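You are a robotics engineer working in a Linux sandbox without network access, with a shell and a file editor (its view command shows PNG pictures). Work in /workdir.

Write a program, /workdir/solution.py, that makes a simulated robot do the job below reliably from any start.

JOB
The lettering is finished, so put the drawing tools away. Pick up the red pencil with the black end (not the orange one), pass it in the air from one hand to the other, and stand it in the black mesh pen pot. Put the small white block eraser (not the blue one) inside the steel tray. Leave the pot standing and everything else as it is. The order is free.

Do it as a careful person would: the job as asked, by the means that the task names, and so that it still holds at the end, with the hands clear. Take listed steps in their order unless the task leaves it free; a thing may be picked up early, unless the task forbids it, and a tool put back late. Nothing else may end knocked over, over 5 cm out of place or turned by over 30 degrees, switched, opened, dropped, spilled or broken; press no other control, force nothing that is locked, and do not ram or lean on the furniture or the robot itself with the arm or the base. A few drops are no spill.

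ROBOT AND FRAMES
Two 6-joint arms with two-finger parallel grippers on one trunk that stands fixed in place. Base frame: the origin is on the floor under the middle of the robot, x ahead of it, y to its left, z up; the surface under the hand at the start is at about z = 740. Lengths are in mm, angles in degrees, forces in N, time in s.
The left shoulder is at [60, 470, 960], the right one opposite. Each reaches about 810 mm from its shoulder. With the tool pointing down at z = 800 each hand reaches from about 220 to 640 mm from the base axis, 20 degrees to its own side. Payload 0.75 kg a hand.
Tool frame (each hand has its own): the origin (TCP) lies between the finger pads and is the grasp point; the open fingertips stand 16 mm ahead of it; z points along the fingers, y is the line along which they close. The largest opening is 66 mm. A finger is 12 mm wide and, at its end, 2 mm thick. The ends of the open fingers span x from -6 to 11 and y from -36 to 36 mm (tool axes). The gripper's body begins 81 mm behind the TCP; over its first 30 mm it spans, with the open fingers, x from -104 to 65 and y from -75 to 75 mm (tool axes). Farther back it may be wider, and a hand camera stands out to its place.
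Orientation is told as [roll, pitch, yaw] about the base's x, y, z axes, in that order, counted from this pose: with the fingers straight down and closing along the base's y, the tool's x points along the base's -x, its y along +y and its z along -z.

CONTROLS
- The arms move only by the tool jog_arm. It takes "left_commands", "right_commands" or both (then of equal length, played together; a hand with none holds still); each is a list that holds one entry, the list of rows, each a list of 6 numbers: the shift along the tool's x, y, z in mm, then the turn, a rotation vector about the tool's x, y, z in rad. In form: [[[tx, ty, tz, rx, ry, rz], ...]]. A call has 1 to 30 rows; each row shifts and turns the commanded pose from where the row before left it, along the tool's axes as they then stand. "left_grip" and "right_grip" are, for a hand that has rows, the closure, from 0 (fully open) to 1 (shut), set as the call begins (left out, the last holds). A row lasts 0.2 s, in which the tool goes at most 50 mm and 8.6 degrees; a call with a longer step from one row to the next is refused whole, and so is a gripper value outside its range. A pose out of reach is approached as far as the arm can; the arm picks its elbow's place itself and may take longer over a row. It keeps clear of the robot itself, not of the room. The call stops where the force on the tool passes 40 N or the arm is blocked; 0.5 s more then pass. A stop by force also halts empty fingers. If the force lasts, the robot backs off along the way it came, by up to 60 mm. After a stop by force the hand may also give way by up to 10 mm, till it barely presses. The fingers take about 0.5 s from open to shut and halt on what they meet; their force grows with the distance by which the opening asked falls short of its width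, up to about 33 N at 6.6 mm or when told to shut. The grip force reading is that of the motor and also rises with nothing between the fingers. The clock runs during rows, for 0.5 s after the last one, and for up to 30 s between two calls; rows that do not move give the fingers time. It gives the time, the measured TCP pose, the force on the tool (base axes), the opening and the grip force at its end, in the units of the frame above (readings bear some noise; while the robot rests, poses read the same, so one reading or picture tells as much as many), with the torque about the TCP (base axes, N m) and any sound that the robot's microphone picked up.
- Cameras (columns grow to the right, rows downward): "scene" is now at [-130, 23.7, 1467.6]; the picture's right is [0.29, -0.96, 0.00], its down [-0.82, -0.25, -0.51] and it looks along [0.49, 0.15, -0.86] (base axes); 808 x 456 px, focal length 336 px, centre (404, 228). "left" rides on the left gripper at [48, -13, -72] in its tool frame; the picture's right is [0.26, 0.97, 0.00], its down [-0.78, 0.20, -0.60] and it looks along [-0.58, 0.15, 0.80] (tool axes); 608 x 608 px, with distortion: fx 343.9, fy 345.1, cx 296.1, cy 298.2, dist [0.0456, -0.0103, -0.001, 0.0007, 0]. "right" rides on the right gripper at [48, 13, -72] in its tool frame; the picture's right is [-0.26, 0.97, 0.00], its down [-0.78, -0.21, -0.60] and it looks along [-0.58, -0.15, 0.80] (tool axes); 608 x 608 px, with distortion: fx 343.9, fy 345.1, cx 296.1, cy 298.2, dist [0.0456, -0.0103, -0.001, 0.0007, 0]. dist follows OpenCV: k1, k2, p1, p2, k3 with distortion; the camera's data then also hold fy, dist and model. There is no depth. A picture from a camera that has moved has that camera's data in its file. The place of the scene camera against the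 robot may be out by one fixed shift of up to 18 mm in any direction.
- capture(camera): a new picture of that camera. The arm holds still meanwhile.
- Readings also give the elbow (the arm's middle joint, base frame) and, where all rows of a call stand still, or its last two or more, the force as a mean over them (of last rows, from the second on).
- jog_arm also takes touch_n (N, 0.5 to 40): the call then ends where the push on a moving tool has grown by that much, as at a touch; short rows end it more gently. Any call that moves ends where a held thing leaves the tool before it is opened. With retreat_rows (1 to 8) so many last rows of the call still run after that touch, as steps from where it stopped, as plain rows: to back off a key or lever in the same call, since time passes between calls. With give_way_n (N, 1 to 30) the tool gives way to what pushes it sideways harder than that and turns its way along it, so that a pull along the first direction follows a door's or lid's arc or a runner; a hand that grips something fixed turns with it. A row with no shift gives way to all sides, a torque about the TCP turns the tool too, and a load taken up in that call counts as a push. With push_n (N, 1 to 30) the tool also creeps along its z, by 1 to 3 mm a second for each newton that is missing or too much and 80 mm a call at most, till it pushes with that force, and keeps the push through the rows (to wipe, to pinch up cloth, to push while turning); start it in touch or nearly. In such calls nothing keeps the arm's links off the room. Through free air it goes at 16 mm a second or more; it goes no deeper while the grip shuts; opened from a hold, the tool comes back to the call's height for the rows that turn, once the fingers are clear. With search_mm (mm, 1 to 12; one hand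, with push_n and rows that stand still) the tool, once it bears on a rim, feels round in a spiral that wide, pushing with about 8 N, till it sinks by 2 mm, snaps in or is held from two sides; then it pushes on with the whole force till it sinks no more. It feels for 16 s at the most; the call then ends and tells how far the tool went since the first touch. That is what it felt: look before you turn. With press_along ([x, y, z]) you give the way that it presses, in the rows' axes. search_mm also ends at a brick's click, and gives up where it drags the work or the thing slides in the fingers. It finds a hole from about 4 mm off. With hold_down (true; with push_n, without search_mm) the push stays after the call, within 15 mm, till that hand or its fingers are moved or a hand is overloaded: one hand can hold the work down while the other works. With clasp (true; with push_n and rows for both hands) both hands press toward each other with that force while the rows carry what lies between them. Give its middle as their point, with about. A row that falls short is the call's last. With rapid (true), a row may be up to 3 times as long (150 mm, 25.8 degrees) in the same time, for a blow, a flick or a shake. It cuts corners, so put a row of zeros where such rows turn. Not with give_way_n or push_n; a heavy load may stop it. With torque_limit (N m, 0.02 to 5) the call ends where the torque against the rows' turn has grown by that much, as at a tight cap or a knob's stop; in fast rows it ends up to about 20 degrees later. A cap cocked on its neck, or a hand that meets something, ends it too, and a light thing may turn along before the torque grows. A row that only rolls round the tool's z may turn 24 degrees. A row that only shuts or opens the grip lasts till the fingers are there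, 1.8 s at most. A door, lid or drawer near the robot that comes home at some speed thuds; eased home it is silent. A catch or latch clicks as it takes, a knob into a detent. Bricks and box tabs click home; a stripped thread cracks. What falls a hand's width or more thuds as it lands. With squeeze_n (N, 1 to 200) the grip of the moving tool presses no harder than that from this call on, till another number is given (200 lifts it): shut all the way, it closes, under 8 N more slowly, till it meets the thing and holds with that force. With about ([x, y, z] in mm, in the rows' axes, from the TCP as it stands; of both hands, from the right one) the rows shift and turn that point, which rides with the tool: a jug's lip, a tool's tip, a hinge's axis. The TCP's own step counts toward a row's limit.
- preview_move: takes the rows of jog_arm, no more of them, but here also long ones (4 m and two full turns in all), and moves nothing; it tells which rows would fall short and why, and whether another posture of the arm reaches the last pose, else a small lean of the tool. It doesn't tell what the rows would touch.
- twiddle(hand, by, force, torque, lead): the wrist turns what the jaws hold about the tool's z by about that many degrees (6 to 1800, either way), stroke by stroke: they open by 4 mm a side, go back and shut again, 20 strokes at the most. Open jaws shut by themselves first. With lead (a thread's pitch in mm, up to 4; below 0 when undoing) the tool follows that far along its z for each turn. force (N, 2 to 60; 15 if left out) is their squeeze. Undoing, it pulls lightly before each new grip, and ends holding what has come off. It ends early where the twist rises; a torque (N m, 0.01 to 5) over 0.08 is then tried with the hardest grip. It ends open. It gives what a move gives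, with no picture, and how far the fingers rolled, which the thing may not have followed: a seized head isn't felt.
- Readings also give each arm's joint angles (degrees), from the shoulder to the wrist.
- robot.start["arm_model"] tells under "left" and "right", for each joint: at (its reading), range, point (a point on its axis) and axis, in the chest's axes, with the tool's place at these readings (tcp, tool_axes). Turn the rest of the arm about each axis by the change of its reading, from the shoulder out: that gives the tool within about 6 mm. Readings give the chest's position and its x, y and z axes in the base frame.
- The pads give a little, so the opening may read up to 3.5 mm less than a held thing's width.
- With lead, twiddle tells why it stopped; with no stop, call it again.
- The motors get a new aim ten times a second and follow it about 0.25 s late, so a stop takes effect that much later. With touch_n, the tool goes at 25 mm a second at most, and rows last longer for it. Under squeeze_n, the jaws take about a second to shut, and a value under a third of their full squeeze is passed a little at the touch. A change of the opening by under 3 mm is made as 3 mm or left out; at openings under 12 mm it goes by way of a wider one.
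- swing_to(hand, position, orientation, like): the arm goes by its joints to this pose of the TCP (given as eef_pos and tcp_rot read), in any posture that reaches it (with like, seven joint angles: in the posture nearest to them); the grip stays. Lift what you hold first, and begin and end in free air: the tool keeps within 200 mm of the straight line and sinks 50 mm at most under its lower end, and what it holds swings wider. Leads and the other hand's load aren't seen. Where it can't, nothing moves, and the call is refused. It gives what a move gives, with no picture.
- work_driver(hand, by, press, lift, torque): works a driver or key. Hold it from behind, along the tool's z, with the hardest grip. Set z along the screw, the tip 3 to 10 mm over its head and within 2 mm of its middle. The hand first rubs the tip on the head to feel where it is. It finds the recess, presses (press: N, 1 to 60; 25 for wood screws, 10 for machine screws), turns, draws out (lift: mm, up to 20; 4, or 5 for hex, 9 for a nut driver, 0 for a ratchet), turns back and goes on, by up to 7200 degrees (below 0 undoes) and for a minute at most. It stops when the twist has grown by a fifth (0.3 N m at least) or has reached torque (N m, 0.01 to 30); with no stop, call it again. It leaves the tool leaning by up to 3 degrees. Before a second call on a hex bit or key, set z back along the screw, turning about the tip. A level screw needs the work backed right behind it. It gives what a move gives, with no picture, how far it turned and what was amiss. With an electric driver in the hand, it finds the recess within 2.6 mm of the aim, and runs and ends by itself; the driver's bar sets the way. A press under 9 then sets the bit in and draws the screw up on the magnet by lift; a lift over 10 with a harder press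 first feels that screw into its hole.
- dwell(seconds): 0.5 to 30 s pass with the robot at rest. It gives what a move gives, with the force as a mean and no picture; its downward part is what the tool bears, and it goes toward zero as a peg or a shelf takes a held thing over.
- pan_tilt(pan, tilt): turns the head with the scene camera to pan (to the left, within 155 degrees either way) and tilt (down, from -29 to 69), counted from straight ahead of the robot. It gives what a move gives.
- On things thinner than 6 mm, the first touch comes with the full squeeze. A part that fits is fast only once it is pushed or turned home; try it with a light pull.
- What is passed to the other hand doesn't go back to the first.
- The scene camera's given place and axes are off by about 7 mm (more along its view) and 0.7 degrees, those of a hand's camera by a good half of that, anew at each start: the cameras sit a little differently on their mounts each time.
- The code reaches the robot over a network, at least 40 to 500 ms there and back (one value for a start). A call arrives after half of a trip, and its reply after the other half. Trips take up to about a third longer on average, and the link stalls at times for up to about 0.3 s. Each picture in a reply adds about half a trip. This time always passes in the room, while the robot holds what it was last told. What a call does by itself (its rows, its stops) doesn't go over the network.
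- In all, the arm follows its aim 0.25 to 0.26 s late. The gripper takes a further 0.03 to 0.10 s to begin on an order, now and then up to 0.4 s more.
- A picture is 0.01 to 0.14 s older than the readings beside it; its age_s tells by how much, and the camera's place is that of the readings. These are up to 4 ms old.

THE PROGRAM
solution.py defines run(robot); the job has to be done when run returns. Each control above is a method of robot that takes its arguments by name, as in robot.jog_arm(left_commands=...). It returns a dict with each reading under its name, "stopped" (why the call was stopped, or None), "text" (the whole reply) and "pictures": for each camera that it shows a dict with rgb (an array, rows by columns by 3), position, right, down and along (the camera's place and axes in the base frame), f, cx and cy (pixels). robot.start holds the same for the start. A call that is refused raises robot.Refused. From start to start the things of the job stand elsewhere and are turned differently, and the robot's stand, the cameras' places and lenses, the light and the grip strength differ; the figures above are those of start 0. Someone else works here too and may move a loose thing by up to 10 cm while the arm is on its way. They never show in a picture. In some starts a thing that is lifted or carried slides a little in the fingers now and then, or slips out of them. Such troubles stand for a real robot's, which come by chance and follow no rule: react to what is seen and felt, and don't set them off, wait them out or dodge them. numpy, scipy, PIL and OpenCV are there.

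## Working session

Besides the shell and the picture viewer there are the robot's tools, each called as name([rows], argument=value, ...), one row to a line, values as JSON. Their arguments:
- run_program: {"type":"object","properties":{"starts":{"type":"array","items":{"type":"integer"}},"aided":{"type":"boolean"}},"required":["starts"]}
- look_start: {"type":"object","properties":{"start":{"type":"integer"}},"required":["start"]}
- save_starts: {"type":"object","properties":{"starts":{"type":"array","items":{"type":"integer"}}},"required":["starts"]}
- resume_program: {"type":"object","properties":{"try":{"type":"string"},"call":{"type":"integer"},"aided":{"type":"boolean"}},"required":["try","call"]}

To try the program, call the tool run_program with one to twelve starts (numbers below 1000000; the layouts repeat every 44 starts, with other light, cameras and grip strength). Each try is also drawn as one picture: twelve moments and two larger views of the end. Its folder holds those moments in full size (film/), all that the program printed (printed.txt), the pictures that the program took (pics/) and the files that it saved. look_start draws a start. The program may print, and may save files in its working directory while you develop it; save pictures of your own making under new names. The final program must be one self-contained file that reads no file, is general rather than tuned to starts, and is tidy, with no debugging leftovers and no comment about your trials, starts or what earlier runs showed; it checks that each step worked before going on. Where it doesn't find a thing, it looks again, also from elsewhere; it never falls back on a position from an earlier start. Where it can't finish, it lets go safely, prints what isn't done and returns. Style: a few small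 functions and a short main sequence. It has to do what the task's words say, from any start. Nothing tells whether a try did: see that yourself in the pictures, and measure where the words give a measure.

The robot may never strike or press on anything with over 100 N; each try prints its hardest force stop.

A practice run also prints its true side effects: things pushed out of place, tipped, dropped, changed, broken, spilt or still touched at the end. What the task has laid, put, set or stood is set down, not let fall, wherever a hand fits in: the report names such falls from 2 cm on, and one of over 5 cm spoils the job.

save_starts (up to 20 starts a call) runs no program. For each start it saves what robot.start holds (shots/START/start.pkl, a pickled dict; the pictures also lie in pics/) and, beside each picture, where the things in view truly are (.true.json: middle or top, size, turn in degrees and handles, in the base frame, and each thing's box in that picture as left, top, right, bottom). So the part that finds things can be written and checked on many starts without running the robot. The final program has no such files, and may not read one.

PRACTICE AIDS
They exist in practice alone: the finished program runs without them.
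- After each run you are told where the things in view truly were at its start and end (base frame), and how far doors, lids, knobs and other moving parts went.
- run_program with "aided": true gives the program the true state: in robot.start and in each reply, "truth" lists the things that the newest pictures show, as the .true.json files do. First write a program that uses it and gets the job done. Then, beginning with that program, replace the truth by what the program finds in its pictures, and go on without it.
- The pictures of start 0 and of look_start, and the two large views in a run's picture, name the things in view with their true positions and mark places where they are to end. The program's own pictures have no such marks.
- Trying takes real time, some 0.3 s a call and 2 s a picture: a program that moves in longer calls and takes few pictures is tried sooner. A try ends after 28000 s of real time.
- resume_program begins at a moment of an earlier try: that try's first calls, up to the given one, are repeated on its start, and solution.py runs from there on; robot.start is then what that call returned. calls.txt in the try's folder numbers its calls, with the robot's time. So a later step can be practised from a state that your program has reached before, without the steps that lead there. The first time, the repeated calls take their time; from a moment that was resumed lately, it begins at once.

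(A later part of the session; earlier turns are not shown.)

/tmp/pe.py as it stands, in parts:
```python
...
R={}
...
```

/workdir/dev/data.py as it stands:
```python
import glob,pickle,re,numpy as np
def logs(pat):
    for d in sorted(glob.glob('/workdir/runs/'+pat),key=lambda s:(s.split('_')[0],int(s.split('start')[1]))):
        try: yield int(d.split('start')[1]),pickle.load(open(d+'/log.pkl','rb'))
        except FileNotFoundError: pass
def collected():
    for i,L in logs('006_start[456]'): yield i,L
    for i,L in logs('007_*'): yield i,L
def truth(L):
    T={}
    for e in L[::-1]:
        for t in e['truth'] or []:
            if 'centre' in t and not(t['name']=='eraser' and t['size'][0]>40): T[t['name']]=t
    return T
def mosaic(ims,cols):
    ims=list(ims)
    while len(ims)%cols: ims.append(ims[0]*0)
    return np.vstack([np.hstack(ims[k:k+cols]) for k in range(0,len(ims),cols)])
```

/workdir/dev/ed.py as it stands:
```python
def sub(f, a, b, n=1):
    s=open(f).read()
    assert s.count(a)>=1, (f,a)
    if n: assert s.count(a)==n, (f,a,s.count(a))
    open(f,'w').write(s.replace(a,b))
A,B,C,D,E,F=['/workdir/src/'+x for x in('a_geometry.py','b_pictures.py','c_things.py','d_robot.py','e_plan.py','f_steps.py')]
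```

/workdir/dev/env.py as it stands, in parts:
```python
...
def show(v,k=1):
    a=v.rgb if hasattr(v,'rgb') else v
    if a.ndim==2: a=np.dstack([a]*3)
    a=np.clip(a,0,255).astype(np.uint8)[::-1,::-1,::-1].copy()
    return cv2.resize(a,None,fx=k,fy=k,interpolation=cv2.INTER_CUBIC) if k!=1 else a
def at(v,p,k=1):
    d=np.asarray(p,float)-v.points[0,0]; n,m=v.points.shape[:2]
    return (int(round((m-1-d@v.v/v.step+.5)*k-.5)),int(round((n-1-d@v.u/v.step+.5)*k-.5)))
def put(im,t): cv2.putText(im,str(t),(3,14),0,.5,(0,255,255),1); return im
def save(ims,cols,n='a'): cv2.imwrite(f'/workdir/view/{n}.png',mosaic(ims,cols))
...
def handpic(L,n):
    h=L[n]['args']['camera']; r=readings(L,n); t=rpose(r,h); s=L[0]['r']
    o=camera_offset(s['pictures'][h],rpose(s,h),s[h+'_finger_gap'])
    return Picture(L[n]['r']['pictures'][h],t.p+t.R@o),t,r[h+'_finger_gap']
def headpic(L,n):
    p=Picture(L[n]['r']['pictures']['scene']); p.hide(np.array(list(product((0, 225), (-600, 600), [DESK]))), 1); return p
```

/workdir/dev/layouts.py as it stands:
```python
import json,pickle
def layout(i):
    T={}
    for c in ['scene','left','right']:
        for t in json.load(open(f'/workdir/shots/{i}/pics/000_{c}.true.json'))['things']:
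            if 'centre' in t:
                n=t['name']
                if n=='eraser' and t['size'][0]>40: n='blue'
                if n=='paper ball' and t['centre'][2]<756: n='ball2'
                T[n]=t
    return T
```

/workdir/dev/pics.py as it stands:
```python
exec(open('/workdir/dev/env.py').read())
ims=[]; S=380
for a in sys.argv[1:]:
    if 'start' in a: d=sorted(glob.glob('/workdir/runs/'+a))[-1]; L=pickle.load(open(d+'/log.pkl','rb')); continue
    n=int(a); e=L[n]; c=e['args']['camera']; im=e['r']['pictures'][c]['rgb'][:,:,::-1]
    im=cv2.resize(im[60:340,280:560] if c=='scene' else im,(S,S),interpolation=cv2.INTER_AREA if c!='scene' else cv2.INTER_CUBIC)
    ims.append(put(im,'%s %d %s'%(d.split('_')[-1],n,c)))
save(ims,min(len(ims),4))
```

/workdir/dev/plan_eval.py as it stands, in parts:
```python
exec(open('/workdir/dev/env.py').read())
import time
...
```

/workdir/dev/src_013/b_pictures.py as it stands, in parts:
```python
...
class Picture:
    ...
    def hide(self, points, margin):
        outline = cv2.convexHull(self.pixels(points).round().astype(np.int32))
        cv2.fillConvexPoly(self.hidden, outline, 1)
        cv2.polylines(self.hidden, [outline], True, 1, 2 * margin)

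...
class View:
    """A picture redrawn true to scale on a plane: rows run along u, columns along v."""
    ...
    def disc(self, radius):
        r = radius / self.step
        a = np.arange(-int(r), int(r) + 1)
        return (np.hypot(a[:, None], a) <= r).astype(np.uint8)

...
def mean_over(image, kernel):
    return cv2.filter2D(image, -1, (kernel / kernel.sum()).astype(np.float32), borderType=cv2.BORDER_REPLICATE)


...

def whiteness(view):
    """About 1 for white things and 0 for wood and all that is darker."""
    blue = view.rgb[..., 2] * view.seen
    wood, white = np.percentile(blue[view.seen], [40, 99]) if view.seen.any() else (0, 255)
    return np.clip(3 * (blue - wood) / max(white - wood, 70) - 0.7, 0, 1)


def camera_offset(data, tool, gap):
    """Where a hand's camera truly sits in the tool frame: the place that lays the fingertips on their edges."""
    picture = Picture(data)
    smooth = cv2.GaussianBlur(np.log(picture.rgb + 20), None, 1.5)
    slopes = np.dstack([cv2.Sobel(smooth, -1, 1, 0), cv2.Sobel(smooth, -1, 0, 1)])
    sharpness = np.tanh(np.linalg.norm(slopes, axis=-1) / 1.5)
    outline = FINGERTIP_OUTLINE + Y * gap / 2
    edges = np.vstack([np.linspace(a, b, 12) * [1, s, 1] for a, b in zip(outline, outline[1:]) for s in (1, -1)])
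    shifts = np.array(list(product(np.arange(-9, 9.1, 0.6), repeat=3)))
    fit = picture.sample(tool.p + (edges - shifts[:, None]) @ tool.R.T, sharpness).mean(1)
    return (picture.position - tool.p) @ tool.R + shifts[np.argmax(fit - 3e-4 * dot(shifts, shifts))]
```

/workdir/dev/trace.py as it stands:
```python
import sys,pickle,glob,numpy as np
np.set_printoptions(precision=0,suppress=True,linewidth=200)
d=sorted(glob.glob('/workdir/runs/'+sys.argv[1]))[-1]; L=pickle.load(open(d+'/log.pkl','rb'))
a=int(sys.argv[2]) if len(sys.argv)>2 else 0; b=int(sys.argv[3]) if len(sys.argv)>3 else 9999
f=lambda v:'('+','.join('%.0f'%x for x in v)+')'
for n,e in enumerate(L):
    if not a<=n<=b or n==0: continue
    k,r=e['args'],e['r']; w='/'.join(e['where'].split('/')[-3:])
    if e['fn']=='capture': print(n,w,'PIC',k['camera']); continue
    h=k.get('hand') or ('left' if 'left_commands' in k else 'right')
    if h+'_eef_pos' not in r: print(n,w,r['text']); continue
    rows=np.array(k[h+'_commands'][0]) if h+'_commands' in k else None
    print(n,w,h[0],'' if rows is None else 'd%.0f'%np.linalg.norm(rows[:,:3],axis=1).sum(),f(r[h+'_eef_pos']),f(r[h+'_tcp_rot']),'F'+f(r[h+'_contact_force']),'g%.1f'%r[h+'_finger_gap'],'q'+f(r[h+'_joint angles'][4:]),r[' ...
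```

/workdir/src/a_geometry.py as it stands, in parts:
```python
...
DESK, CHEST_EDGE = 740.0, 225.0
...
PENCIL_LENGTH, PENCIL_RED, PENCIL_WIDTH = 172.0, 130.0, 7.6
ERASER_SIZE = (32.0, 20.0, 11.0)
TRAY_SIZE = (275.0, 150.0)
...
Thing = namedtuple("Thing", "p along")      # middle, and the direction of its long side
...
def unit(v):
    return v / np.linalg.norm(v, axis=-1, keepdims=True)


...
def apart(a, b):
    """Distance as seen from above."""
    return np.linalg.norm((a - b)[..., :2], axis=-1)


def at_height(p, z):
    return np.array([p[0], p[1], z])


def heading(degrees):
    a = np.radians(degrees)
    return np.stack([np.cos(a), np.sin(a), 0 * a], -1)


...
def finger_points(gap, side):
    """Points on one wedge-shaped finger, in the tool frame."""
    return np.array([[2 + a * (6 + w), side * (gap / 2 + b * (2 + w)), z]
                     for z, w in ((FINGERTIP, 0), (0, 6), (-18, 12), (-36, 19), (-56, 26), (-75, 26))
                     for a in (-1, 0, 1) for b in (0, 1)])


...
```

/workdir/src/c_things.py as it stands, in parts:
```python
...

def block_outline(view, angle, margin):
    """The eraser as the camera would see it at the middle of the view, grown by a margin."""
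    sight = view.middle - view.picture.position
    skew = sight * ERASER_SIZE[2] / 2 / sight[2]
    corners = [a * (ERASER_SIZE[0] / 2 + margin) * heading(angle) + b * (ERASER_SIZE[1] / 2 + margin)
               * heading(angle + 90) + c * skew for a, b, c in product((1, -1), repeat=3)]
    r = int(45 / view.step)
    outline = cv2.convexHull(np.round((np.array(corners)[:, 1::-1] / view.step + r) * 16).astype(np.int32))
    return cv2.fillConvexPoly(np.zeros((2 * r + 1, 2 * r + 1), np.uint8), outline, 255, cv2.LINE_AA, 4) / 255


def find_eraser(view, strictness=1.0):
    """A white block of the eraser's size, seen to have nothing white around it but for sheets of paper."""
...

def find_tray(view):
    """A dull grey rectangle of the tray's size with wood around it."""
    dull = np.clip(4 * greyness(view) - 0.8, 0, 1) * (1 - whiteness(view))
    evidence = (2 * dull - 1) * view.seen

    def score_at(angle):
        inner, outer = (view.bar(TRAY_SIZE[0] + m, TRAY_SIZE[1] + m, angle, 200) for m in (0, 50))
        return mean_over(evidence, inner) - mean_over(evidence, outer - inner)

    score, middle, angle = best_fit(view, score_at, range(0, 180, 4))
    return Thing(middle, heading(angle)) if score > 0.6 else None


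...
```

run_program(starts=[89,93,94,107], aided=true)

```text
start 89: the program ran to its end; ended at 904 s after 536 calls; force stops 0; side effects: ruler was pushed out of place; picture: runs/019_start89/film.png
truly, at the start (base frame, mm): HB pencil middle [619.0, -276.0, 744.0], turned -34.0 degrees; pen pot top [460.0, -147.0, 744.0], turned 167.0 degrees; eraser middle [604.0, -64.0, 745.0], turned -32.0 degrees; steel tray top [395.0, 218.0, 744.0], turned -166.0 degrees; steel tray middle [395.0, 218.0, 753.0], turned -166.0 degrees; pen pot middle [460.0, -147.0, 789.0], turned 167.0 degrees; pot sharpener middle [462.0, 232.0, 760.0], turned -135.0 degrees; paper ball middle [438.0, -367.0, 757.0]; ruler middle [540.0, 280.0, 764.0], turned -112.0 degrees; sponge middle [340.0, -452.0, 756.0]
truly, at the end (base frame, mm): HB pencil middle [404.0, 19.0, 744.0], turned 30.0 degrees; eraser middle [301.0, 173.0, 749.0], turned -48.0 degrees; steel tray top [372.0, 173.0, 744.0], turned -177.0 degrees; sponge middle [340.0, -452.0, 756.0]; paper ball middle [312.0, -551.0, 755.0]; paper ball middle [438.0, -367.0, 757.0]; practice sheet middle [523.0, -494.0, 740.0], its own corners [[545.0, -368.0, 740.0], [396.0, -516.0, 740.0], [501.0, -621.0, 740.0], [649.0, -472.0, 740.0]], 100% lying open; steel tray middle [372.0, 173.0, 753.0], turned -177.0 degrees; pot sharpener middle [480.0, 196.0, 760.0], turned -132.0 degrees; shavings drawer middle [415.0, -710.0, 763.0], slid to 0.0 (shut 0.0, open 46.0); pen pot middle [460.0, -147.0, 789.0], turned 167.0 degrees; sharpener crank middle [373.0, -759.0, 801.0], turned to 0.0 degrees (shut 0.0, open 360.0); ruler middle [563.0, 265.0, 741.0], turned -100.0 degrees
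truly, parts that move: shavings drawer slides from 0 (shut) to 46 (open) mm: 0 at the start, 0 to 0 on the way, 0 at the end; sharpener crank turns from 0 (shut) to 360 (open) degrees: 0 at the start, 0 to 0 on the way, 0 at the end
FAULT rough [85.4 52.   0. ]
FAULT e_tray [383.6 219.3 930. ]
Setback: the eraser is not in the left hand
FAULT rough [30.9 95.1  0. ]
FAULT p_hold [460.2  20.1 964.2]
Setback: the pencil is not to be seen in the hand
Setback: the pencil is not in the right hand
Setback: the pencil is not in the right hand
Setback: the pencil is not to be seen in the hand
Setback: the pencil is not to be seen in the hand
Setback: the pencil is not to be seen in the hand
Setback: the pencil is not to be seen in the hand
Setback: the pencil is not to be seen in the hand
Setback: the pencil is not to be seen in the hand
Setback: the pencil is not to be seen in the hand
Not done: the pencil is not seen in the pot

start 93: the program ran to its end; ended at 991 s after 605 calls; force stops 0; side effects: eraser was dropped, not set down; pencil was dropped, not set down; eraser was let fall 19 cm into its place; picture: runs/019_start93/film.png
truly, at the start (base frame, mm): HB pencil middle [630.0, -225.0, 744.0], turned 84.0 degrees; pen pot top [305.0, -51.0, 744.0], turned -6.0 degrees; eraser middle [493.0, -53.0, 745.0], turned 111.0 degrees; steel tray top [360.0, 253.0, 744.0], turned -166.0 degrees; sharpener crank middle [337.0, -724.0, 801.0], turned to 0.0 degrees (shut 0.0, open 360.0); shavings drawer middle [379.0, -675.0, 763.0], slid to 0.0 (shut 0.0, open 46.0); glue stick middle [509.0, -771.0, 788.0], turned -135.0 degrees; steel tray middle [360.0, 253.0, 753.0], turned -166.0 degrees; pot sharpener middle [426.0, 267.0, 760.0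], turned -135.0 degrees; paper ball middle [276.0, -516.0, 755.0]; pen pot middle [305.0, -51.0, 789.0], turned -6.0 degrees; ruler middle [505.0, 315.0, 764.0], turned -112.0 degrees; marker pen middle [619.0, -689.0, 749.0], turned -130.0 degrees; sponge middle [304.0, -417.0, 756.0]; practice sheet middle [487.0, -459.0, 740.0], its own corners [[509.0, -332.0, 740.0], [361.0, -481.0, 740.0], [465.0, -585.0, 740.0], [614.0, -437.0, 740.0]], 100% lying open; masking tape middle [686.0, -742.0, 752.0], turned -135.0 degrees
truly, at the end (base frame, mm): HB pencil middle [531.0, 206.0, 744.0], turned 55.0 degrees; eraser middle [334.0, 256.0, 749.0], turned 131.0 degrees; steel tray top [360.0, 253.0, 744.0], turned -166.0 degrees; sponge middle [304.0, -417.0, 756.0]; paper ball middle [276.0, -516.0, 755.0]; paper ball middle [403.0, -332.0, 757.0]; steel tray middle [360.0, 253.0, 753.0], turned -166.0 degrees; pot sharpener middle [426.0, 267.0, 760.0], turned -135.0 degrees; practice sheet middle [487.0, -459.0, 740.0], its own corners [[509.0, -332.0, 740.0], [361.0, -481.0, 740.0], [465.0, -585.0, 740.0], [614.0, -437.0, 740.0]], 100% lying open; ruler middle [505.0, 315.0, 764.0], turned -112.0 degrees; shavings drawer middle [379.0, -675.0, 763.0], slid to 0.0 (shut 0.0, open 46.0); sharpener crank middle [337.0, -724.0, 801.0], turned to 0.0 degrees (shut 0.0, open 360.0); pen pot middle [305.0, -51.0, 789.0], turned -6.0 degrees; 2B pencil middle [622.0, -509.0, 744.0], turned -131.0 degrees; 4B pencil middle [649.0, -522.0, 744.0], turned -137.0 degrees
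truly, parts that move: sharpener crank turns from 0 (shut) to 360 (open) degrees: 0 at the start, 0 to 0 on the way, 0 at the end; shavings drawer slides from 0 (shut) to 46 (open) mm: 0 at the start, 0 to 0 on the way, 0 at the end; clip jaw turns from 0 (shut) to 40 (open) degrees: -0 at the start, -0 to -0 on the way, -0 at the end
FAULT rough [-9.3 99.6  0. ]
Setback: the eraser is not to be found
FAULT e_tray [358.1 221.8 931.9]
Setback: the eraser is not in the left hand
Setback: the eraser is not to be found
Setback: the eraser is not to be found
Setback: the eraser is not to be found
Setback: the eraser is not to be found
Setback: the eraser is not to be found
Setback: the eraser is not to be found
Setback: the eraser is not to be found
Setback: the eraser is not to be found
Not done: the eraser is not seen in the tray
FAULT rough [-49.4 -86.9   0. ]
FAULT p_hold [460.3  21.6 966.3]
Setback: the pencil is not to be seen in the hand
Setback: the right arm was stopped in row 4 (right hand): the held thing left the tool; the commanded pose is now the measured one
Setback: the right arm was stopped in row 4 (right hand): the held thing left the tool; the commanded pose is now the measured one
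Setback: the right arm was stopped in row 3 (right hand): the held thing left the tool; the commanded pose is now the measured one
Setback: the right arm does not get to its goal
Setback: the right arm does not get to its goal
Setback: the right arm does not get to its goal
Setback: the right arm does not get to its goal
Setback: the right arm does not get to its goal
Setback: the right arm does not get to its goal
Not done: the pencil is not seen in the pot

start 94: the program ran to its end; ended at 757 s after 559 calls; force stops 0; side effects: eraser was dropped, not set down; pencil was dropped, not set down; eraser was let fall 14 cm into its place; picture: runs/019_start94/film.png
truly, at the start (base frame, mm): HB pencil middle [578.0, -168.0, 744.0], turned -71.0 degrees; pen pot top [409.0, -43.0, 744.0], turned 104.0 degrees; eraser middle [495.0, -10.0, 745.0], turned 158.0 degrees; steel tray top [360.0, 253.0, 744.0], turned -166.0 degrees; pot sharpener middle [426.0, 267.0, 760.0], turned -135.0 degrees; steel tray middle [360.0, 253.0, 753.0], turned -166.0 degrees; ruler middle [505.0, 315.0, 764.0], turned -112.0 degrees; pen pot middle [409.0, -43.0, 789.0], turned 104.0 degrees; paper ball middle [403.0, -332.0, 757.0]; sponge middle [304.0, -417.0, 756.0]
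truly, at the end (base frame, mm): HB pencil middle [424.0, 178.0, 767.0], turned -94.0 degrees; pen pot top [409.0, -43.0, 744.0], turned 104.0 degrees; eraser middle [332.0, 266.0, 754.0], turned -146.0 degrees; steel tray top [360.0, 253.0, 744.0], turned -166.0 degrees; sponge middle [304.0, -417.0, 756.0]; paper ball middle [276.0, -516.0, 755.0]; paper ball middle [403.0, -332.0, 757.0]; steel tray middle [360.0, 253.0, 753.0], turned -166.0 degrees; pot sharpener middle [426.0, 267.0, 760.0], turned -135.0 degrees; practice sheet middle [487.0, -459.0, 740.0], its own corners [[509.0, -332.0, 740.0], [361.0, -481.0, 740.0], [465.0, -585.0, 740.0], [614.0, -437.0, 740.0]], 100% lying open; ruler middle [504.0, 314.0, 764.0], turned -111.0 degrees; shavings drawer middle [379.0, -675.0, 763.0], slid to 0.0 (shut 0.0, open 46.0); sharpener crank middle [337.0, -724.0, 801.0], turned to 0.0 degrees (shut 0.0, open 360.0); 2B pencil middle [622.0, -509.0, 744.0], turned -131.0 degrees; 4B pencil middle [649.0, -522.0, 744.0], turned -137.0 degrees; pen pot middle [409.0, -43.0, 789.0], turned 104.0 degrees
truly, parts that move: shavings drawer slides from 0 (shut) to 46 (open) mm: 0 at the start, 0 to 0 on the way, 0 at the end; sharpener crank turns from 0 (shut) to 360 (open) degrees: 0 at the start, 0 to 0 on the way, 0 at the end
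FAULT rough [ 97.4 -22.7   0. ]
Setback: the eraser is not to be found
FAULT e_tray [352.3 252.8 933.2]
Setback: the eraser is not in the left hand
Setback: the eraser is not to be found
Setback: the eraser is not to be found
Setback: the eraser is not to be found
Setback: the eraser is not to be found
Setback: the eraser is not to be found
Setback: the eraser is not to be found
Setback: the eraser is not to be found
Setback: the eraser is not to be found
Not done: the eraser is not seen in the tray
FAULT rough [99.6 -8.5  0. ]
FAULT p_hold [460.7  82.  966.1]
Setback: the pencil is not to be seen in the hand
Setback: the pencil has been moved
Setback: the pencil has been moved
Setback: the pencil has been moved
Setback: the pencil has been moved
Setback: the pencil has been moved
Setback: the pencil has been moved
Setback: the pencil has been moved
Setback: the pencil has been moved
Setback: the pencil has been moved
Not done: the pencil is not seen in the pot

start 107: the program ran to its end; ended at 787 s after 596 calls; force stops 1, the hardest at 40 N; side effects: eraser was dropped, not set down; eraser was let fall 16 cm into its place; picture: runs/019_start107/film.png
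truly, at the start (base frame, mm): HB pencil middle [623.0, -126.0, 744.0], turned 153.0 degrees; pen pot top [447.0, -71.0, 744.0], turned -17.0 degrees; eraser middle [610.0, 85.0, 745.0], turned -36.0 degrees; steel tray top [395.0, 288.0, 744.0], turned -166.0 degrees; sharpener crank middle [372.0, -688.0, 801.0], turned to 0.0 degrees (shut 0.0, open 360.0); glue stick middle [544.0, -735.0, 788.0], turned -135.0 degrees; steel tray middle [395.0, 288.0, 753.0], turned -166.0 degrees; shavings drawer middle [414.0, -639.0, 763.0], slid to 0.0 (shut 0.0, open 46.0); pot sharpener middle [462.0, 302.0, 760.0], turned -135.0 degrees; pen pot middle [447.0, -71.0, 789.0], turned -17.0 degrees; ruler middle [540.0, 350.0, 764.0], turned -112.0 degrees; marker pen middle [654.0, -654.0, 749.0], turned -130.0 degrees; paper ball middle [312.0, -481.0, 755.0]; masking tape middle [721.0, -707.0, 752.0], turned -135.0 degrees; colour pencil middle [691.0, -522.0, 744.0], turned -129.0 degrees; practice sheet middle [523.0, -424.0, 740.0], its own corners [[544.0, -297.0, 740.0], [396.0, -445.0, 740.0], [501.0, -550.0, 740.0], [649.0, -402.0, 740.0]], 100% lying open
truly, at the end (base frame, mm): HB pencil middle [453.0, 194.0, 763.0], turned -74.0 degrees; eraser middle [370.0, 301.0, 749.0], turned -30.0 degrees; steel tray top [395.0, 288.0, 744.0], turned -166.0 degrees; sponge middle [339.0, -382.0, 756.0]; paper ball middle [312.0, -481.0, 755.0]; steel tray middle [395.0, 288.0, 753.0], turned -166.0 degrees; paper ball middle [438.0, -296.0, 757.0]; pot sharpener middle [462.0, 304.0, 760.0], turned -138.0 degrees; sharpener crank middle [372.0, -688.0, 801.0], turned to 0.0 degrees (shut 0.0, open 360.0); shavings drawer middle [414.0, -639.0, 763.0], slid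 to 0.0 (shut 0.0, open 46.0); practice sheet middle [523.0, -424.0, 740.0], its own corners [[544.0, -297.0, 740.0], [396.0, -445.0, 740.0], [501.0, -550.0, 740.0], [649.0, -402.0, 740.0]], 100% lying open; ruler middle [540.0, 350.0, 764.0], turned -112.0 degrees; pen pot middle [447.0, -71.0, 789.0], turned -17.0 degrees; 2B pencil middle [657.0, -474.0, 744.0], turned -131.0 degrees
truly, parts that move: sharpener crank turns from 0 (shut) to 360 (open) degrees: 0 at the start, 0 to 0 on the way, 0 at the end; shavings drawer slides from 0 (shut) to 46 (open) mm: 0 at the start, 0 to 0 on the way, 0 at the end
FAULT rough [76.9 63.9  0. ]
FAULT e_tray [394.7 286.7 931.6]
Setback: the eraser is not in the left hand
Setback: the eraser is not to be found
Setback: the eraser is not to be found
Setback: the eraser is not to be found
Setback: the eraser is not to be found
Setback: the eraser is not to be found
Setback: the eraser is not to be found
Setback: the eraser is not to be found
Setback: the eraser is not to be found
Setback: the eraser is not to be found
Not done: the eraser is not seen in the tray
FAULT rough [-66.4  74.8   0. ]
FAULT p_hold [459.   80.9 970. ]
Setback: the pencil is not to be seen in the hand
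Setback: the right arm does not get to its goal
Setback: the right arm does not get to its goal
Setback: the right arm does not get to its goal
Setback: the right arm does not get to its goal
Setback: the right arm does not get to its goal
Setback: the right arm does not get to its goal
Setback: the right arm does not get to its goal
Setback: the right arm does not get to its goal
Setback: the right arm does not get to its goal
Not done: the pencil is not seen in the pot
```

```bash
cd /workdir && cat > /tmp/t.py <<'EOF'
exec(open('/workdir/dev/env.py').read())
_bf=best_fit; last=[0]
def best_fit(*a):
    r=_bf(*a); last[0]=r; return r
ims=[]
for i,L in logs('019_*'):
    if i==89: continue
    drop=[n for n,e in enumerate(L) if '_drop' in e['where']][0]
    caps=[n for n,e in enumerate(L) if e['fn']=='capture' and n>drop]
    E=[t for e in L[drop+3:] for t in e['r'].get('truth') or [] if t['name']=='eraser' and 'centre' in t and t['size'][0]<40][0]; print(i,E); E=np.array(E['centre'])
    n=caps[0]; v=View(headpic(L,n), np.array([490.0, 0.0, DESK + 4]), (320, 560), 2); v.wanted=apart(v.points,E)<45; find_eraser(v)
    c=at(v,E); cut=lambda im:cv2.resize(im[c[1]-40:c[1]+40,c[0]-40:c[0]+40],(200,200))
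    row=[np.vstack([put(cut(show(v)),'%d head %.2f'%(i,last[0][0])),cut(show(whiteness(v)*255))])]
    k=0
    for n in caps[1:12]:
        if L[n]['args']['camera']=='scene': continue
        pic,t,g=handpic(L,n)
        for side in (1,-1):
            f=finger_points(g,side); pic.hide(t.p+f[f[:,2]>-40]@t.R.T,2)
        if L[n]['args']['camera']!='left' : continue
        v=View(pic,at_height(E,745),(135,135),1.5); v.wanted=apart(v.points,E)<45; find_eraser(v)
        row.append(np.vstack([put(cv2.resize(show(v.rgb*(.5+.5*v.seen[...,None])),(200,200)),'%d %.2f'%(n,last[0][0])),cv2.resize(show(whiteness(v)*255),(200,200))]))
    ims+= (row+[row[0]*0]*6)[:6]
save(ims,6)
EOF
python3 /tmp/t.py
```

```text
93 {'name': 'eraser', 'centre': [334.0, 256.0, 749.0], 'size': [32.0, 20.0, 11.0], 'yaw': 131.0, 'tilt': 0, 'foot_top_z': [744.0, 755.0]}
94 {'name': 'eraser', 'centre': [332.0, 266.0, 754.0], 'size': [32.0, 20.0, 11.0], 'yaw': -146.0, 'tilt': 90, 'foot_top_z': [744.0, 764.0]}
107 {'name': 'eraser', 'centre': [370.0, 301.0, 749.0], 'size': [32.0, 20.0, 11.0], 'yaw': -30.0, 'tilt': 0, 'foot_top_z': [744.0, 755.0]}
```

View /workdir/view/a.png

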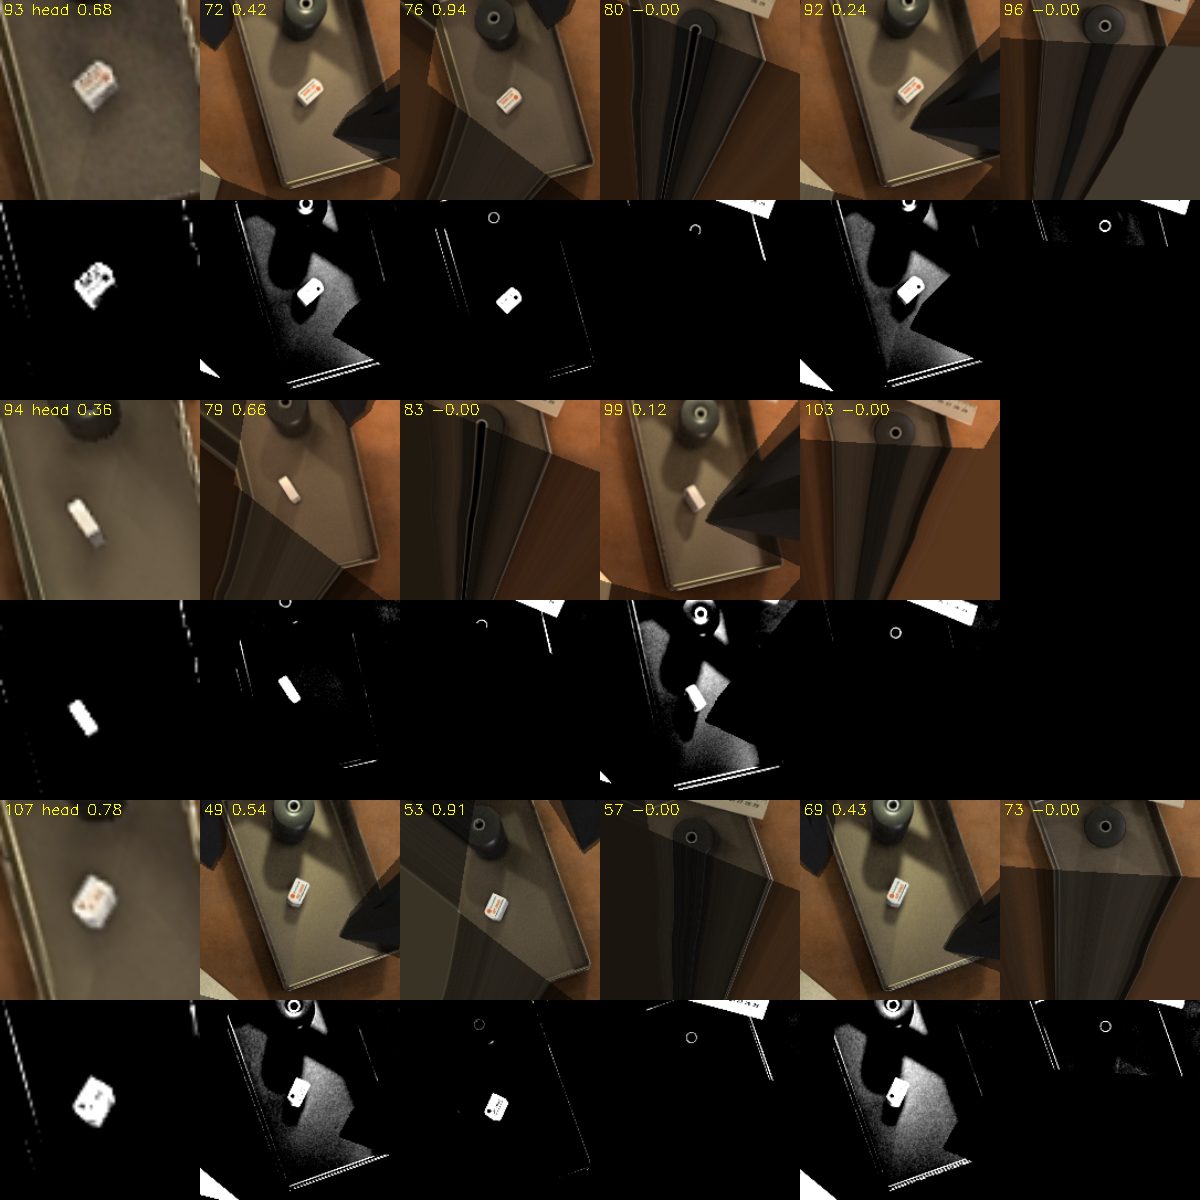

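```bash
cd /workdir && python3 dev/sum.py '019_start89' | cut -c1-1500; python3 - <<'EOF'
import pickle,numpy as np
L=pickle.load(open('/workdir/runs/019_start89/log.pkl','rb'))
k=0
for n,e in enumerate(L):
    if e['fn']=='capture' and ('sight_top' in e['where'] or 'steer' in e['where']) and n>120 and k<16:
        t=[t for t in e['r'].get('truth') or [] if t['name']=='HB pencil' and 'centre' in t]; k+=1
        r=[x['r'] for x in L[:n] if 'left_eef_pos' in x['r']][-1]
        print(n,e['where'].split('/')[-2],t and (t[0]['centre'],t[0]['yaw'],t[0]['tilt']),r['right_eef_pos'],r['right_tcp_rot'],r['right_finger_gap'])
EOF
```

```text
89 39 z764; r28.1; 47 z762; 69 z758; l18.5; l0.0; 97 z760; l17.8; 106 z761; 129 z758; 130 HB PENCIL [6. 7. 0.]; r6.9; r0.0; 177 z792; 178 STEEL TRAY [ 0. -4.  0.]; r0.0; 179 STEEL TRAY [-6.  0.  0.]; 180 STEEL TRAY [-5. -8.  0.]; 201 STEEL TRAY [-2. -6.  0.]; 203 z784; 204 STEEL TRAY [-2. -5.  0.]; r0.0; 205 STEEL TRAY [-7.  0.  0.]; 206 STEEL TRAY [-8. -9.  0.]; 227 z778; 228 STEEL TRAY [14.  2.  0.]; r5.0; 229 STEEL TRAY [-3. -6.  0.]; 254 z759; 275 z760; r6.9; 300 z760; 321 z760; r6.9; 346 z760; 367 z760; r6.9; 392 z760; 413 z760; r6.9; 438 z760; 459 z760; r6.9; 484 z760; 505 z760; r6.9; 530 z760
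121 steer ([619.0, -276.0, 744.0], -34.0, 0) [590.8, -252.4, 826.4] [0.3, -12.5, -27.3] 35.6
123 steer ([619.0, -276.0, 744.0], -34.0, 0) [588.4, -253.5, 783.2] [-0.1, -12.1, -27.6] 35.6
142 sight_top ([421.0, 181.0, 764.0], 103.0, 11) [459.7, 22.0, 964.0] [5.0, -88.2, 85.3] 0.0
163 steer ([421.0, 181.0, 764.0], 103.0, 11) [445.8, 155.7, 813.6] [-6.1, -44.2, 78.4] 39.9
168 steer ([421.0, 181.0, 764.0], 103.0, 11) [445.0, 153.8, 801.1] [-6.1, -44.3, 78.2] 39.9
192 steer ([406.0, 166.0, 764.0], 104.0, 61) [430.5, 144.3, 797.0] [-5.6, -44.0, 77.4] 39.9
194 steer ([413.0, 167.0, 765.0], 104.0, 157) [446.5, 149.9, 791.6] [-6.3, -45.7, 77.4] 39.6
218 steer ([396.0, 146.0, 764.0], 104.0, 11) [417.9, 119.8, 796.9] [-5.7, -39.5, 87.3] 38.0
220 steer ([403.0, 149.0, 764.0], 105.0, 11) [424.3, 124.1, 781.2] [-6.1, -40.2, 87.1] 38.0
240 sight_top ([442.0, 48.0, 985.0], 99.0, 58) [459.5, 20.6, 965.7] [-179.1, -77.1, -90.5] 4.6
242 sight_top ([442.0, 49.0, 985.0], 99.0, 58) [459.5, 20.7, 965.7] [-179.1, -77.1, -90.5] 4.6
267 steer ([433.0, 22.0, 744.0], 29.0, 0) [405.5, 19.3, 824.8] [0.2, -16.6, 25.6] 33.7
269 steer ([433.0, 22.0, 744.0], 29.0, 0) [403.2, 13.6, 783.3] [0.1, -16.0, 26.0] 33.7
286 sight_top ([447.0, 51.0, 979.0], 101.0, 72) [463.0, 19.8, 965.5] [-127.7, -89.7, -142.1] 6.9
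288 sight_top ([447.0, 51.0, 979.0], 101.0, 72) [462.9, 19.9, 965.5] [-129.2, -89.7, -140.5] 6.9
313 steer ([405.0, 18.0, 744.0], 31.0, 0) [375.1, 13.3, 826.0] [0.5, -12.3, 27.7] 34.0
```

```bash
cd /workdir && python3 dev/pics.py 019_start89 163 286 288 332 334 && python3 dev/trace.py 019_start89 279 292 | cut -c1-150
```

```text
279 hand_over/travel/swing r  (457,-111,972) (1,-29,89) F(-16,-9,-4) g6.9 q(27,65,-65) 
280 reach/move/jog r d131 (462,18,965) (-45,-90,136) F(-14,-10,4) g6.9 q(112,61,-131) 
281 travel/move/jog l d156 (361,298,942) (0,0,-29) F(-12,6,-3) g65.7 q(-0,68,0) 
282 take_top/travel/swing l  (536,195,1155) (-179,-86,149) F(2,-2,7) g65.7 q(0,-27,0) 
283 travel/move/jog l d132 (460,185,1043) (-114,-90,25) F(-16,2,2) g65.7 q(-82,-80,54) 
284 take_top/locate_top/jog l d44 (432,161,1020) (-109,-89,18) F(13,-3,-5) g65.7 q(-79,-78,48) 
285 take_top/locate_top/jog l d12 (436,159,1023) (-109,-89,19) F(-5,2,-6) g65.7 q(-79,-78,49) 
286 locate_top/sight_top/look PIC left
287 take_top/locate_top/jog l d48 (482,157,1041) (124,-88,146) F(-16,3,0) g65.7 q(-80,-78,54) 
288 locate_top/sight_top/look PIC left
289 back_off/move/jog l d91 (487,247,1045) (168,-89,103) F(17,-3,-5) g65.7 q(-87,-88,55) 
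290 travel/move/jog l d133 (532,196,1148) (160,-86,169) F(1,2,-10) g65.7 q(-1,-28,-0) 
291 park/travel/swing l  (360,297,936) (0,1,-30) F(-13,7,-3) g65.7 q(0,67,0) 
292 park/travel/swing l  (283,419,976) (0,1,-10) F(13,-3,2) g65.7 q(0,74,2) 
```

View /workdir/view/a.png

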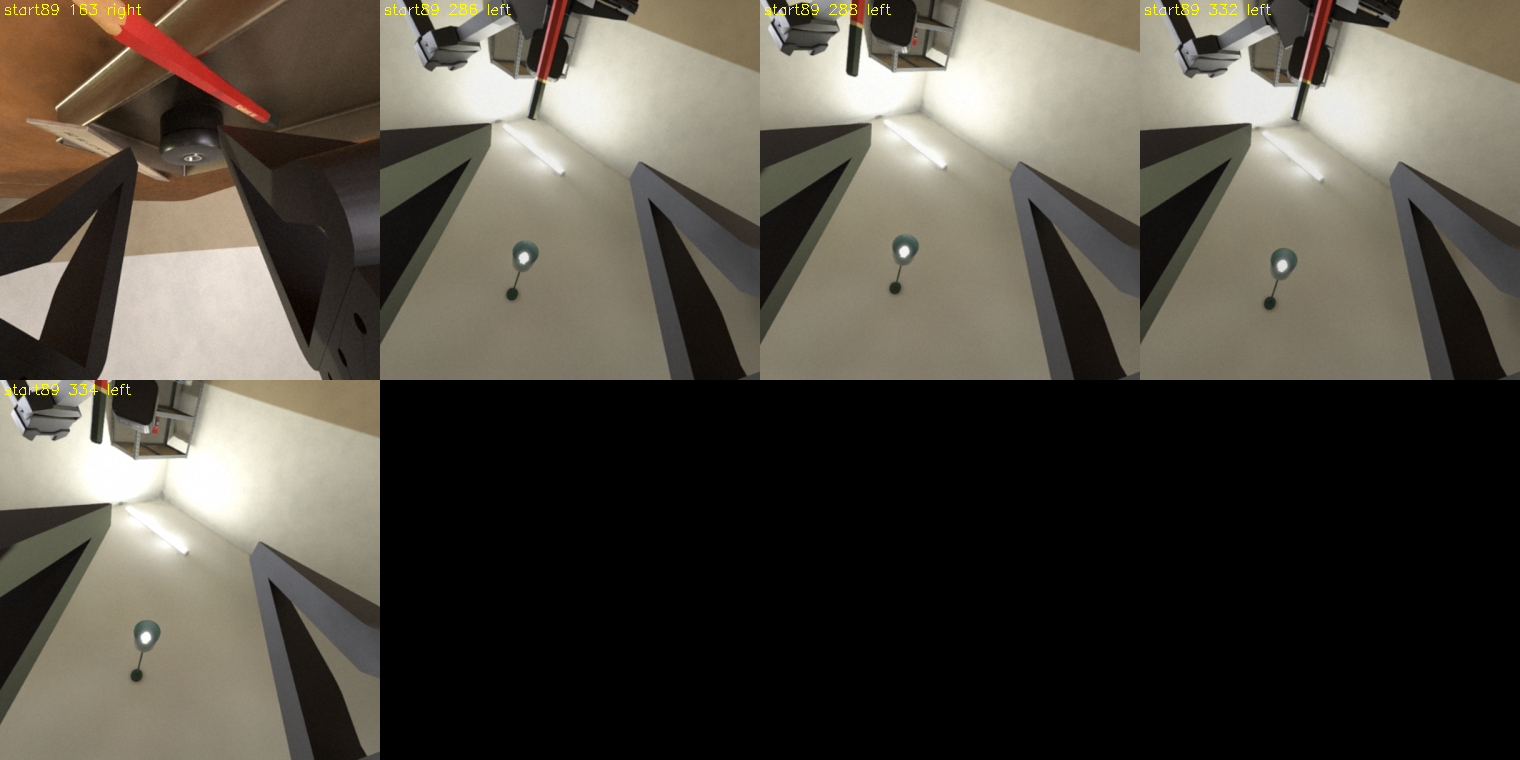

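```bash
cd /workdir && cat > dev/top_rows.py <<'EOF'
exec(open('/workdir/dev/env.py').read())
A=[]
for pat in sys.argv[1:]:
  for i,L in logs(pat):
    rows=[]
    for n,e in enumerate(L):
        if e['fn']=='capture' and 'sight_top' in e['where'] and len(rows)<5:
            im=e['r']['pictures'][e['args']['camera']]['rgb'].astype(float); r,g,b=np.moveaxis(im,-1,0)
            m=cv2.morphologyEx(((r-g-1.2*abs(g-b))>30).astype(np.uint8),cv2.MORPH_OPEN,np.ones((5,5)))
            k,lab,st,_=cv2.connectedComponentsWithStats(m)
            rows.append(0 if k<2 else int(sum(st[1+st[1:,4].argmax()][[1,3]])))
    if len(rows)==5 and rows[0]: A.append(rows)
A=np.array(A); print(len(A)); print(np.percentile(A,[0,10,50,90,100],axis=0))
EOF
python3 dev/top_rows.py '013_*' '016_*' '017_*' '018_*'; python3 dev/sum.py '019_start9[34]' | cut -c1-900;  python3 dev/pics.py 019_start94 $(python3 - <<'EOF'
import pickle
L=pickle.load(open('/workdir/runs/019_start94/log.pkl','rb'))
print(*[n for n,e in enumerate(L) if e['fn']=='capture' and e['args']['camera']=='right'][-3:])
EOF
)
```

```text
24
[[145.   56.  262.  182.  254. ]
 [194.6 131.2 268.  193.3 259.3]
 [216.5 168.5 276.  217.  268.5]
 [268.  219.3 289.4 257.1 281.1]
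 [282.  231.  308.  268.  289. ]]
93 57 z762; l15.8; l0.0; 391 z756; 392 HB PENCIL [ 9. -2.  0.]; r6.8; r0.0; 435 z753; r6.1; 437 STOP stopped in row 4 (right hand): the held thing left the tool; the commanded pose is now the; 459 z753; r5.4; 461 STOP stopped in row 4 (right hand): the held thing left the tool; the commanded pose is now the; 487 z754; r2.5; 489 STOP stopped in row 3 (right hand): the held thing left the tool; the commanded pose is now the; 499 REF; 517 REF; 539 REF; 556 REF; 573 REF; 591 REF
94 61 z755; l28.4; l0.0; 424 HB PENCIL [5. 0. 0.]; 426 z762; 427 HB PENCIL [5. 1. 1.]; r6.7; r0.0
```

View /workdir/view/a.png

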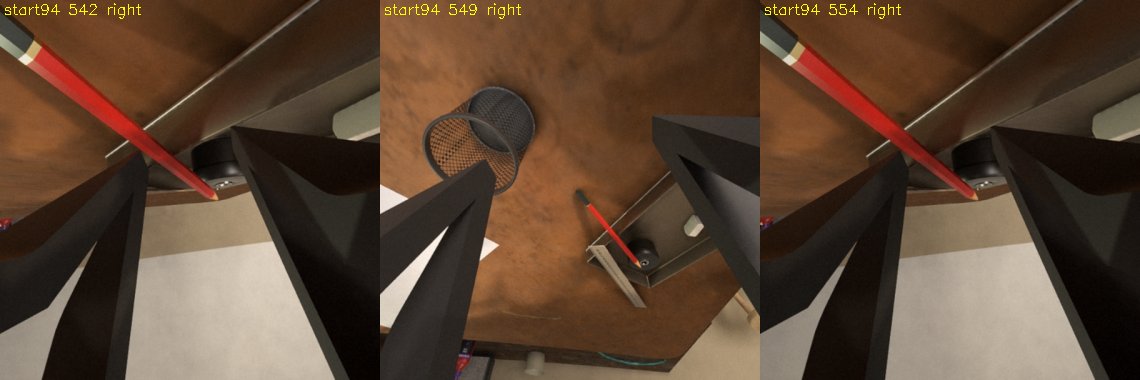

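```bash
cd /workdir && cp -r src dev/src_019 && python3 - <<'EOF'
exec(open('/workdir/dev/ed.py').read())
s=open(B).read(); a=s.index("def whiteness"); b=s.index("def camera_offset")
s=s[:a]+'''def whiteness(view, small=False):
    """About 1 for white things and 0 for wood and all that is darker; with `small`, 0 for wide bright areas too."""
    blue = view.rgb[..., 2] * view.seen
    ground, white = np.percentile(blue[view.seen], [40, 99]) if view.seen.any() else (0, 255)
    if small:
        ground = np.maximum(cv2.medianBlur(blue.astype(np.uint8), int(75 / view.step) | 1), np.float32(ground))
    return np.clip(3 * (blue - ground) / np.maximum(white - ground, 70) - 0.7, 0, 1).astype(np.float32)


'''+s[b:]
open(B,'w').write(s)
s=open(C).read(); a=s.index("def block_outline"); b=s.index("def find_tray")
s=s[:a]+'''def block_outline(view, size, angle, margin):
    """A block as the camera would see it at the middle of the view, grown by a margin."""
    sight = view.middle - view.picture.position
    skew = sight * size[2] / 2 / sight[2]
    corners = [a * (size[0] / 2 + margin) * heading(angle) + b * (size[1] / 2 + margin) * heading(angle + 90) + c * skew
               for a, b, c in product((1, -1), repeat=3)]
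    r = int(45 / view.step)
    outline = cv2.convexHull(np.round((np.array(corners)[:, 1::-1] / view.step + r) * 16).astype(np.int32))
    return cv2.fillConvexPoly(np.zeros((2 * r + 1, 2 * r + 1), np.uint8), outline, 255, cv2.LINE_AA, 4) / 255


def find_eraser(view, strictness=1.0):
    """A white block of the eraser's size, flat or else on its edge, seen to have nothing white around it."""
    white = cv2.morphologyEx(whiteness(view, small=True), cv2.MORPH_CLOSE, view.disc(4))
    maybe_white = np.maximum(white, 0.4 * ~view.seen, dtype=np.float32)

    def score_at(angle):
        inner, edge, outer = (block_outline(view, size, angle, margin) for margin in (-1, 0, 7))
        return mean_over(white, inner) - 2.2 * mean_over(maybe_white, outer - edge)

    for size in (ERASER_SIZE, ERASER_SIZE[[0, 2, 1]]):
        score, middle, angle = best_fit(view, score_at, range(0, 180, 6))
        if score > 0.58 * strictness:
            return Thing(middle, heading(angle))
    return None


'''+s[b:]
open(C,'w').write(s)
sub(A,"ERASER_SIZE = (32.0, 20.0, 11.0)","ERASER_SIZE = np.array([32.0, 20.0, 11.0])")
EOF
cat > dev/er_score.py <<'EOF'
exec(open('/workdir/dev/env.py').read())
from multiprocessing import Pool
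D=pickle.load(open('/tmp/erD.pkl','rb'))
for i,L in logs('019_*'):
    drop=[n for n,e in enumerate(L) if '_drop' in e['where']][0]
    E=[t for e in L[drop+3:] for t in e['r'].get('truth') or [] if t['name']=='eraser' and 'centre' in t and t['size'][0]<40][0]; E=np.array(E['centre'])
    tray=np.array(layout(i%44)['steel tray']['centre'])
    for n in [n for n,e in enumerate(L) if e['fn']=='capture' and n>drop][:11 if i!=89 else 2]:
        if L[n]['args']['camera']=='scene': pic=headpic(L,n); tag='head'
        else:
            pic,t,g=handpic(L,n); tag='look' if 'fetch/look_over' in L[n]['where'] else 'sweep'
            for side in (1,-1):
                f=finger_points(g,side); pic.hide(t.p+f[f[:,2]>-40]@t.R.T,2)
        D.append((i,n,tag,pic,E,tray))
_bf=best_fit; last=[]
def best_fit(*a):
    r=_bf(*a); last.append(r); return r
def sc(v,m):
    v.wanted=v.seen&m; last.clear(); find_eraser(v,9); return last[0][0],last[1][0],np.round(max(last,key=lambda r:r[0])[1][:2]).astype(int).tolist()
def one(d):
    i,n,tag,pic,E,tray=d; pic.rgb=pic.rgb.astype(np.float32); R=[]
    if tag=='head':
        v=View(pic, np.array([490.0, 0.0, DESK + 4]), (320, 560), 2); near=apart(v.points,E)<45
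        return [(tag,'white',sc(v,near),i,n),(tag,'false',sc(v,~near&(v.points[...,1]>-400)),i,n)]
    if E is None: return []
    if tag=='steer':
        v=View(pic,at_height(E,745),(80,80),1); return [(tag,'white',sc(v,apart(v.points,E)<30),i,n)]
    mid=at_height(pic.position+130*unit(pic.axes[:,2]*[1,1,0]),745)
    v=View(pic,mid,(200,200),2); near=apart(v.points,E)<30
    if near.any() and v.seen[near].mean()>.9: R.append((tag,'white',sc(v,near),i,n))
    return R+[(tag,'false',sc(v,apart(v.points,E)>45),i,n)]
with Pool(2) as P: RR=sum(P.map(one,D),[])
for key in sorted({r[:2] for r in RR}):
    w=key[1]=='white'
    rs=sorted([r for r in RR if r[:2]==key],key=lambda r:max(r[2][:2])*(1 if w else -1))
    print(key,len(rs),'median %.2f %.2f'%tuple(np.median([r[2][:2] for r in rs],0)),' '.join('%d/%d:%.2f,%.2f'%(r[3],r[4],*r[2][:2])+('' if w else str(r[2][2])) for r in rs[:7]))
EOF
time python3 dev/er_score.py
```

```text
('head', 'false') 46 median 0.58 0.62 2/4:0.63,0.65[694, -252] 56/4:0.58,0.64[644, -208] 58/5:0.62,0.64[666, 86] 19/4:0.60,0.63[690, -178] 1003/5:0.59,0.63[630, 84] 1/4:0.60,0.63[678, 46] 107/85:0.60,0.63[662, 114]
('head', 'white') 46 median 0.78 0.74 94/73:0.36,0.44 60/4:0.58,0.58 93/70:0.68,0.71 93/108:0.67,0.72 27/4:0.72,0.60 6/5:0.73,0.69 21/5:0.73,0.67
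('look', 'false') 45 median 0.50 0.53 19/6:0.54,0.59[682, 133] 19/6:0.53,0.59[681, 133] 53/54:0.51,0.58[632, 80] 1001/6:0.58,0.57[622, 58] 44/7:0.58,0.55[621, 56] 1003/7:0.52,0.57[619, 84] 56/6:0.57,0.55[628, 49]
('look', 'white') 43 median 0.84 0.65 2/6:0.42,0.41 57/7:0.74,0.75 27/6:0.76,0.72 56/6:0.77,0.77 44/7:0.78,0.73 21/7:0.78,0.56 1/6:0.82,0.62
('steer', 'white') 70 median 0.85 0.60 53/83:0.15,0.19 53/95:0.22,0.26 53/107:0.27,0.31 53/71:0.30,0.33 53/47:0.31,0.34 53/23:0.31,0.35 53/11:0.31,0.35
('sweep', 'false') 24 median 0.47 0.46 93/80:0.53,0.57[649, 71] 93/104:0.51,0.56[637, -234] 94/83:0.51,0.55[632, 91] 107/77:0.55,0.42[324, -492] 94/99:0.55,0.47[479, 173] 107/57:0.50,0.55[675, 134] 107/65:0.54,0.52[691, -184]
('sweep', 'white') 5 median 0.81 0.53 94/79:0.55,0.63 107/53:0.69,0.51 93/76:0.81,0.53 107/69:0.84,0.53 93/92:0.85,0.73
real	1m34.447s
user	2m25.102s
sys	0m4.944s
```

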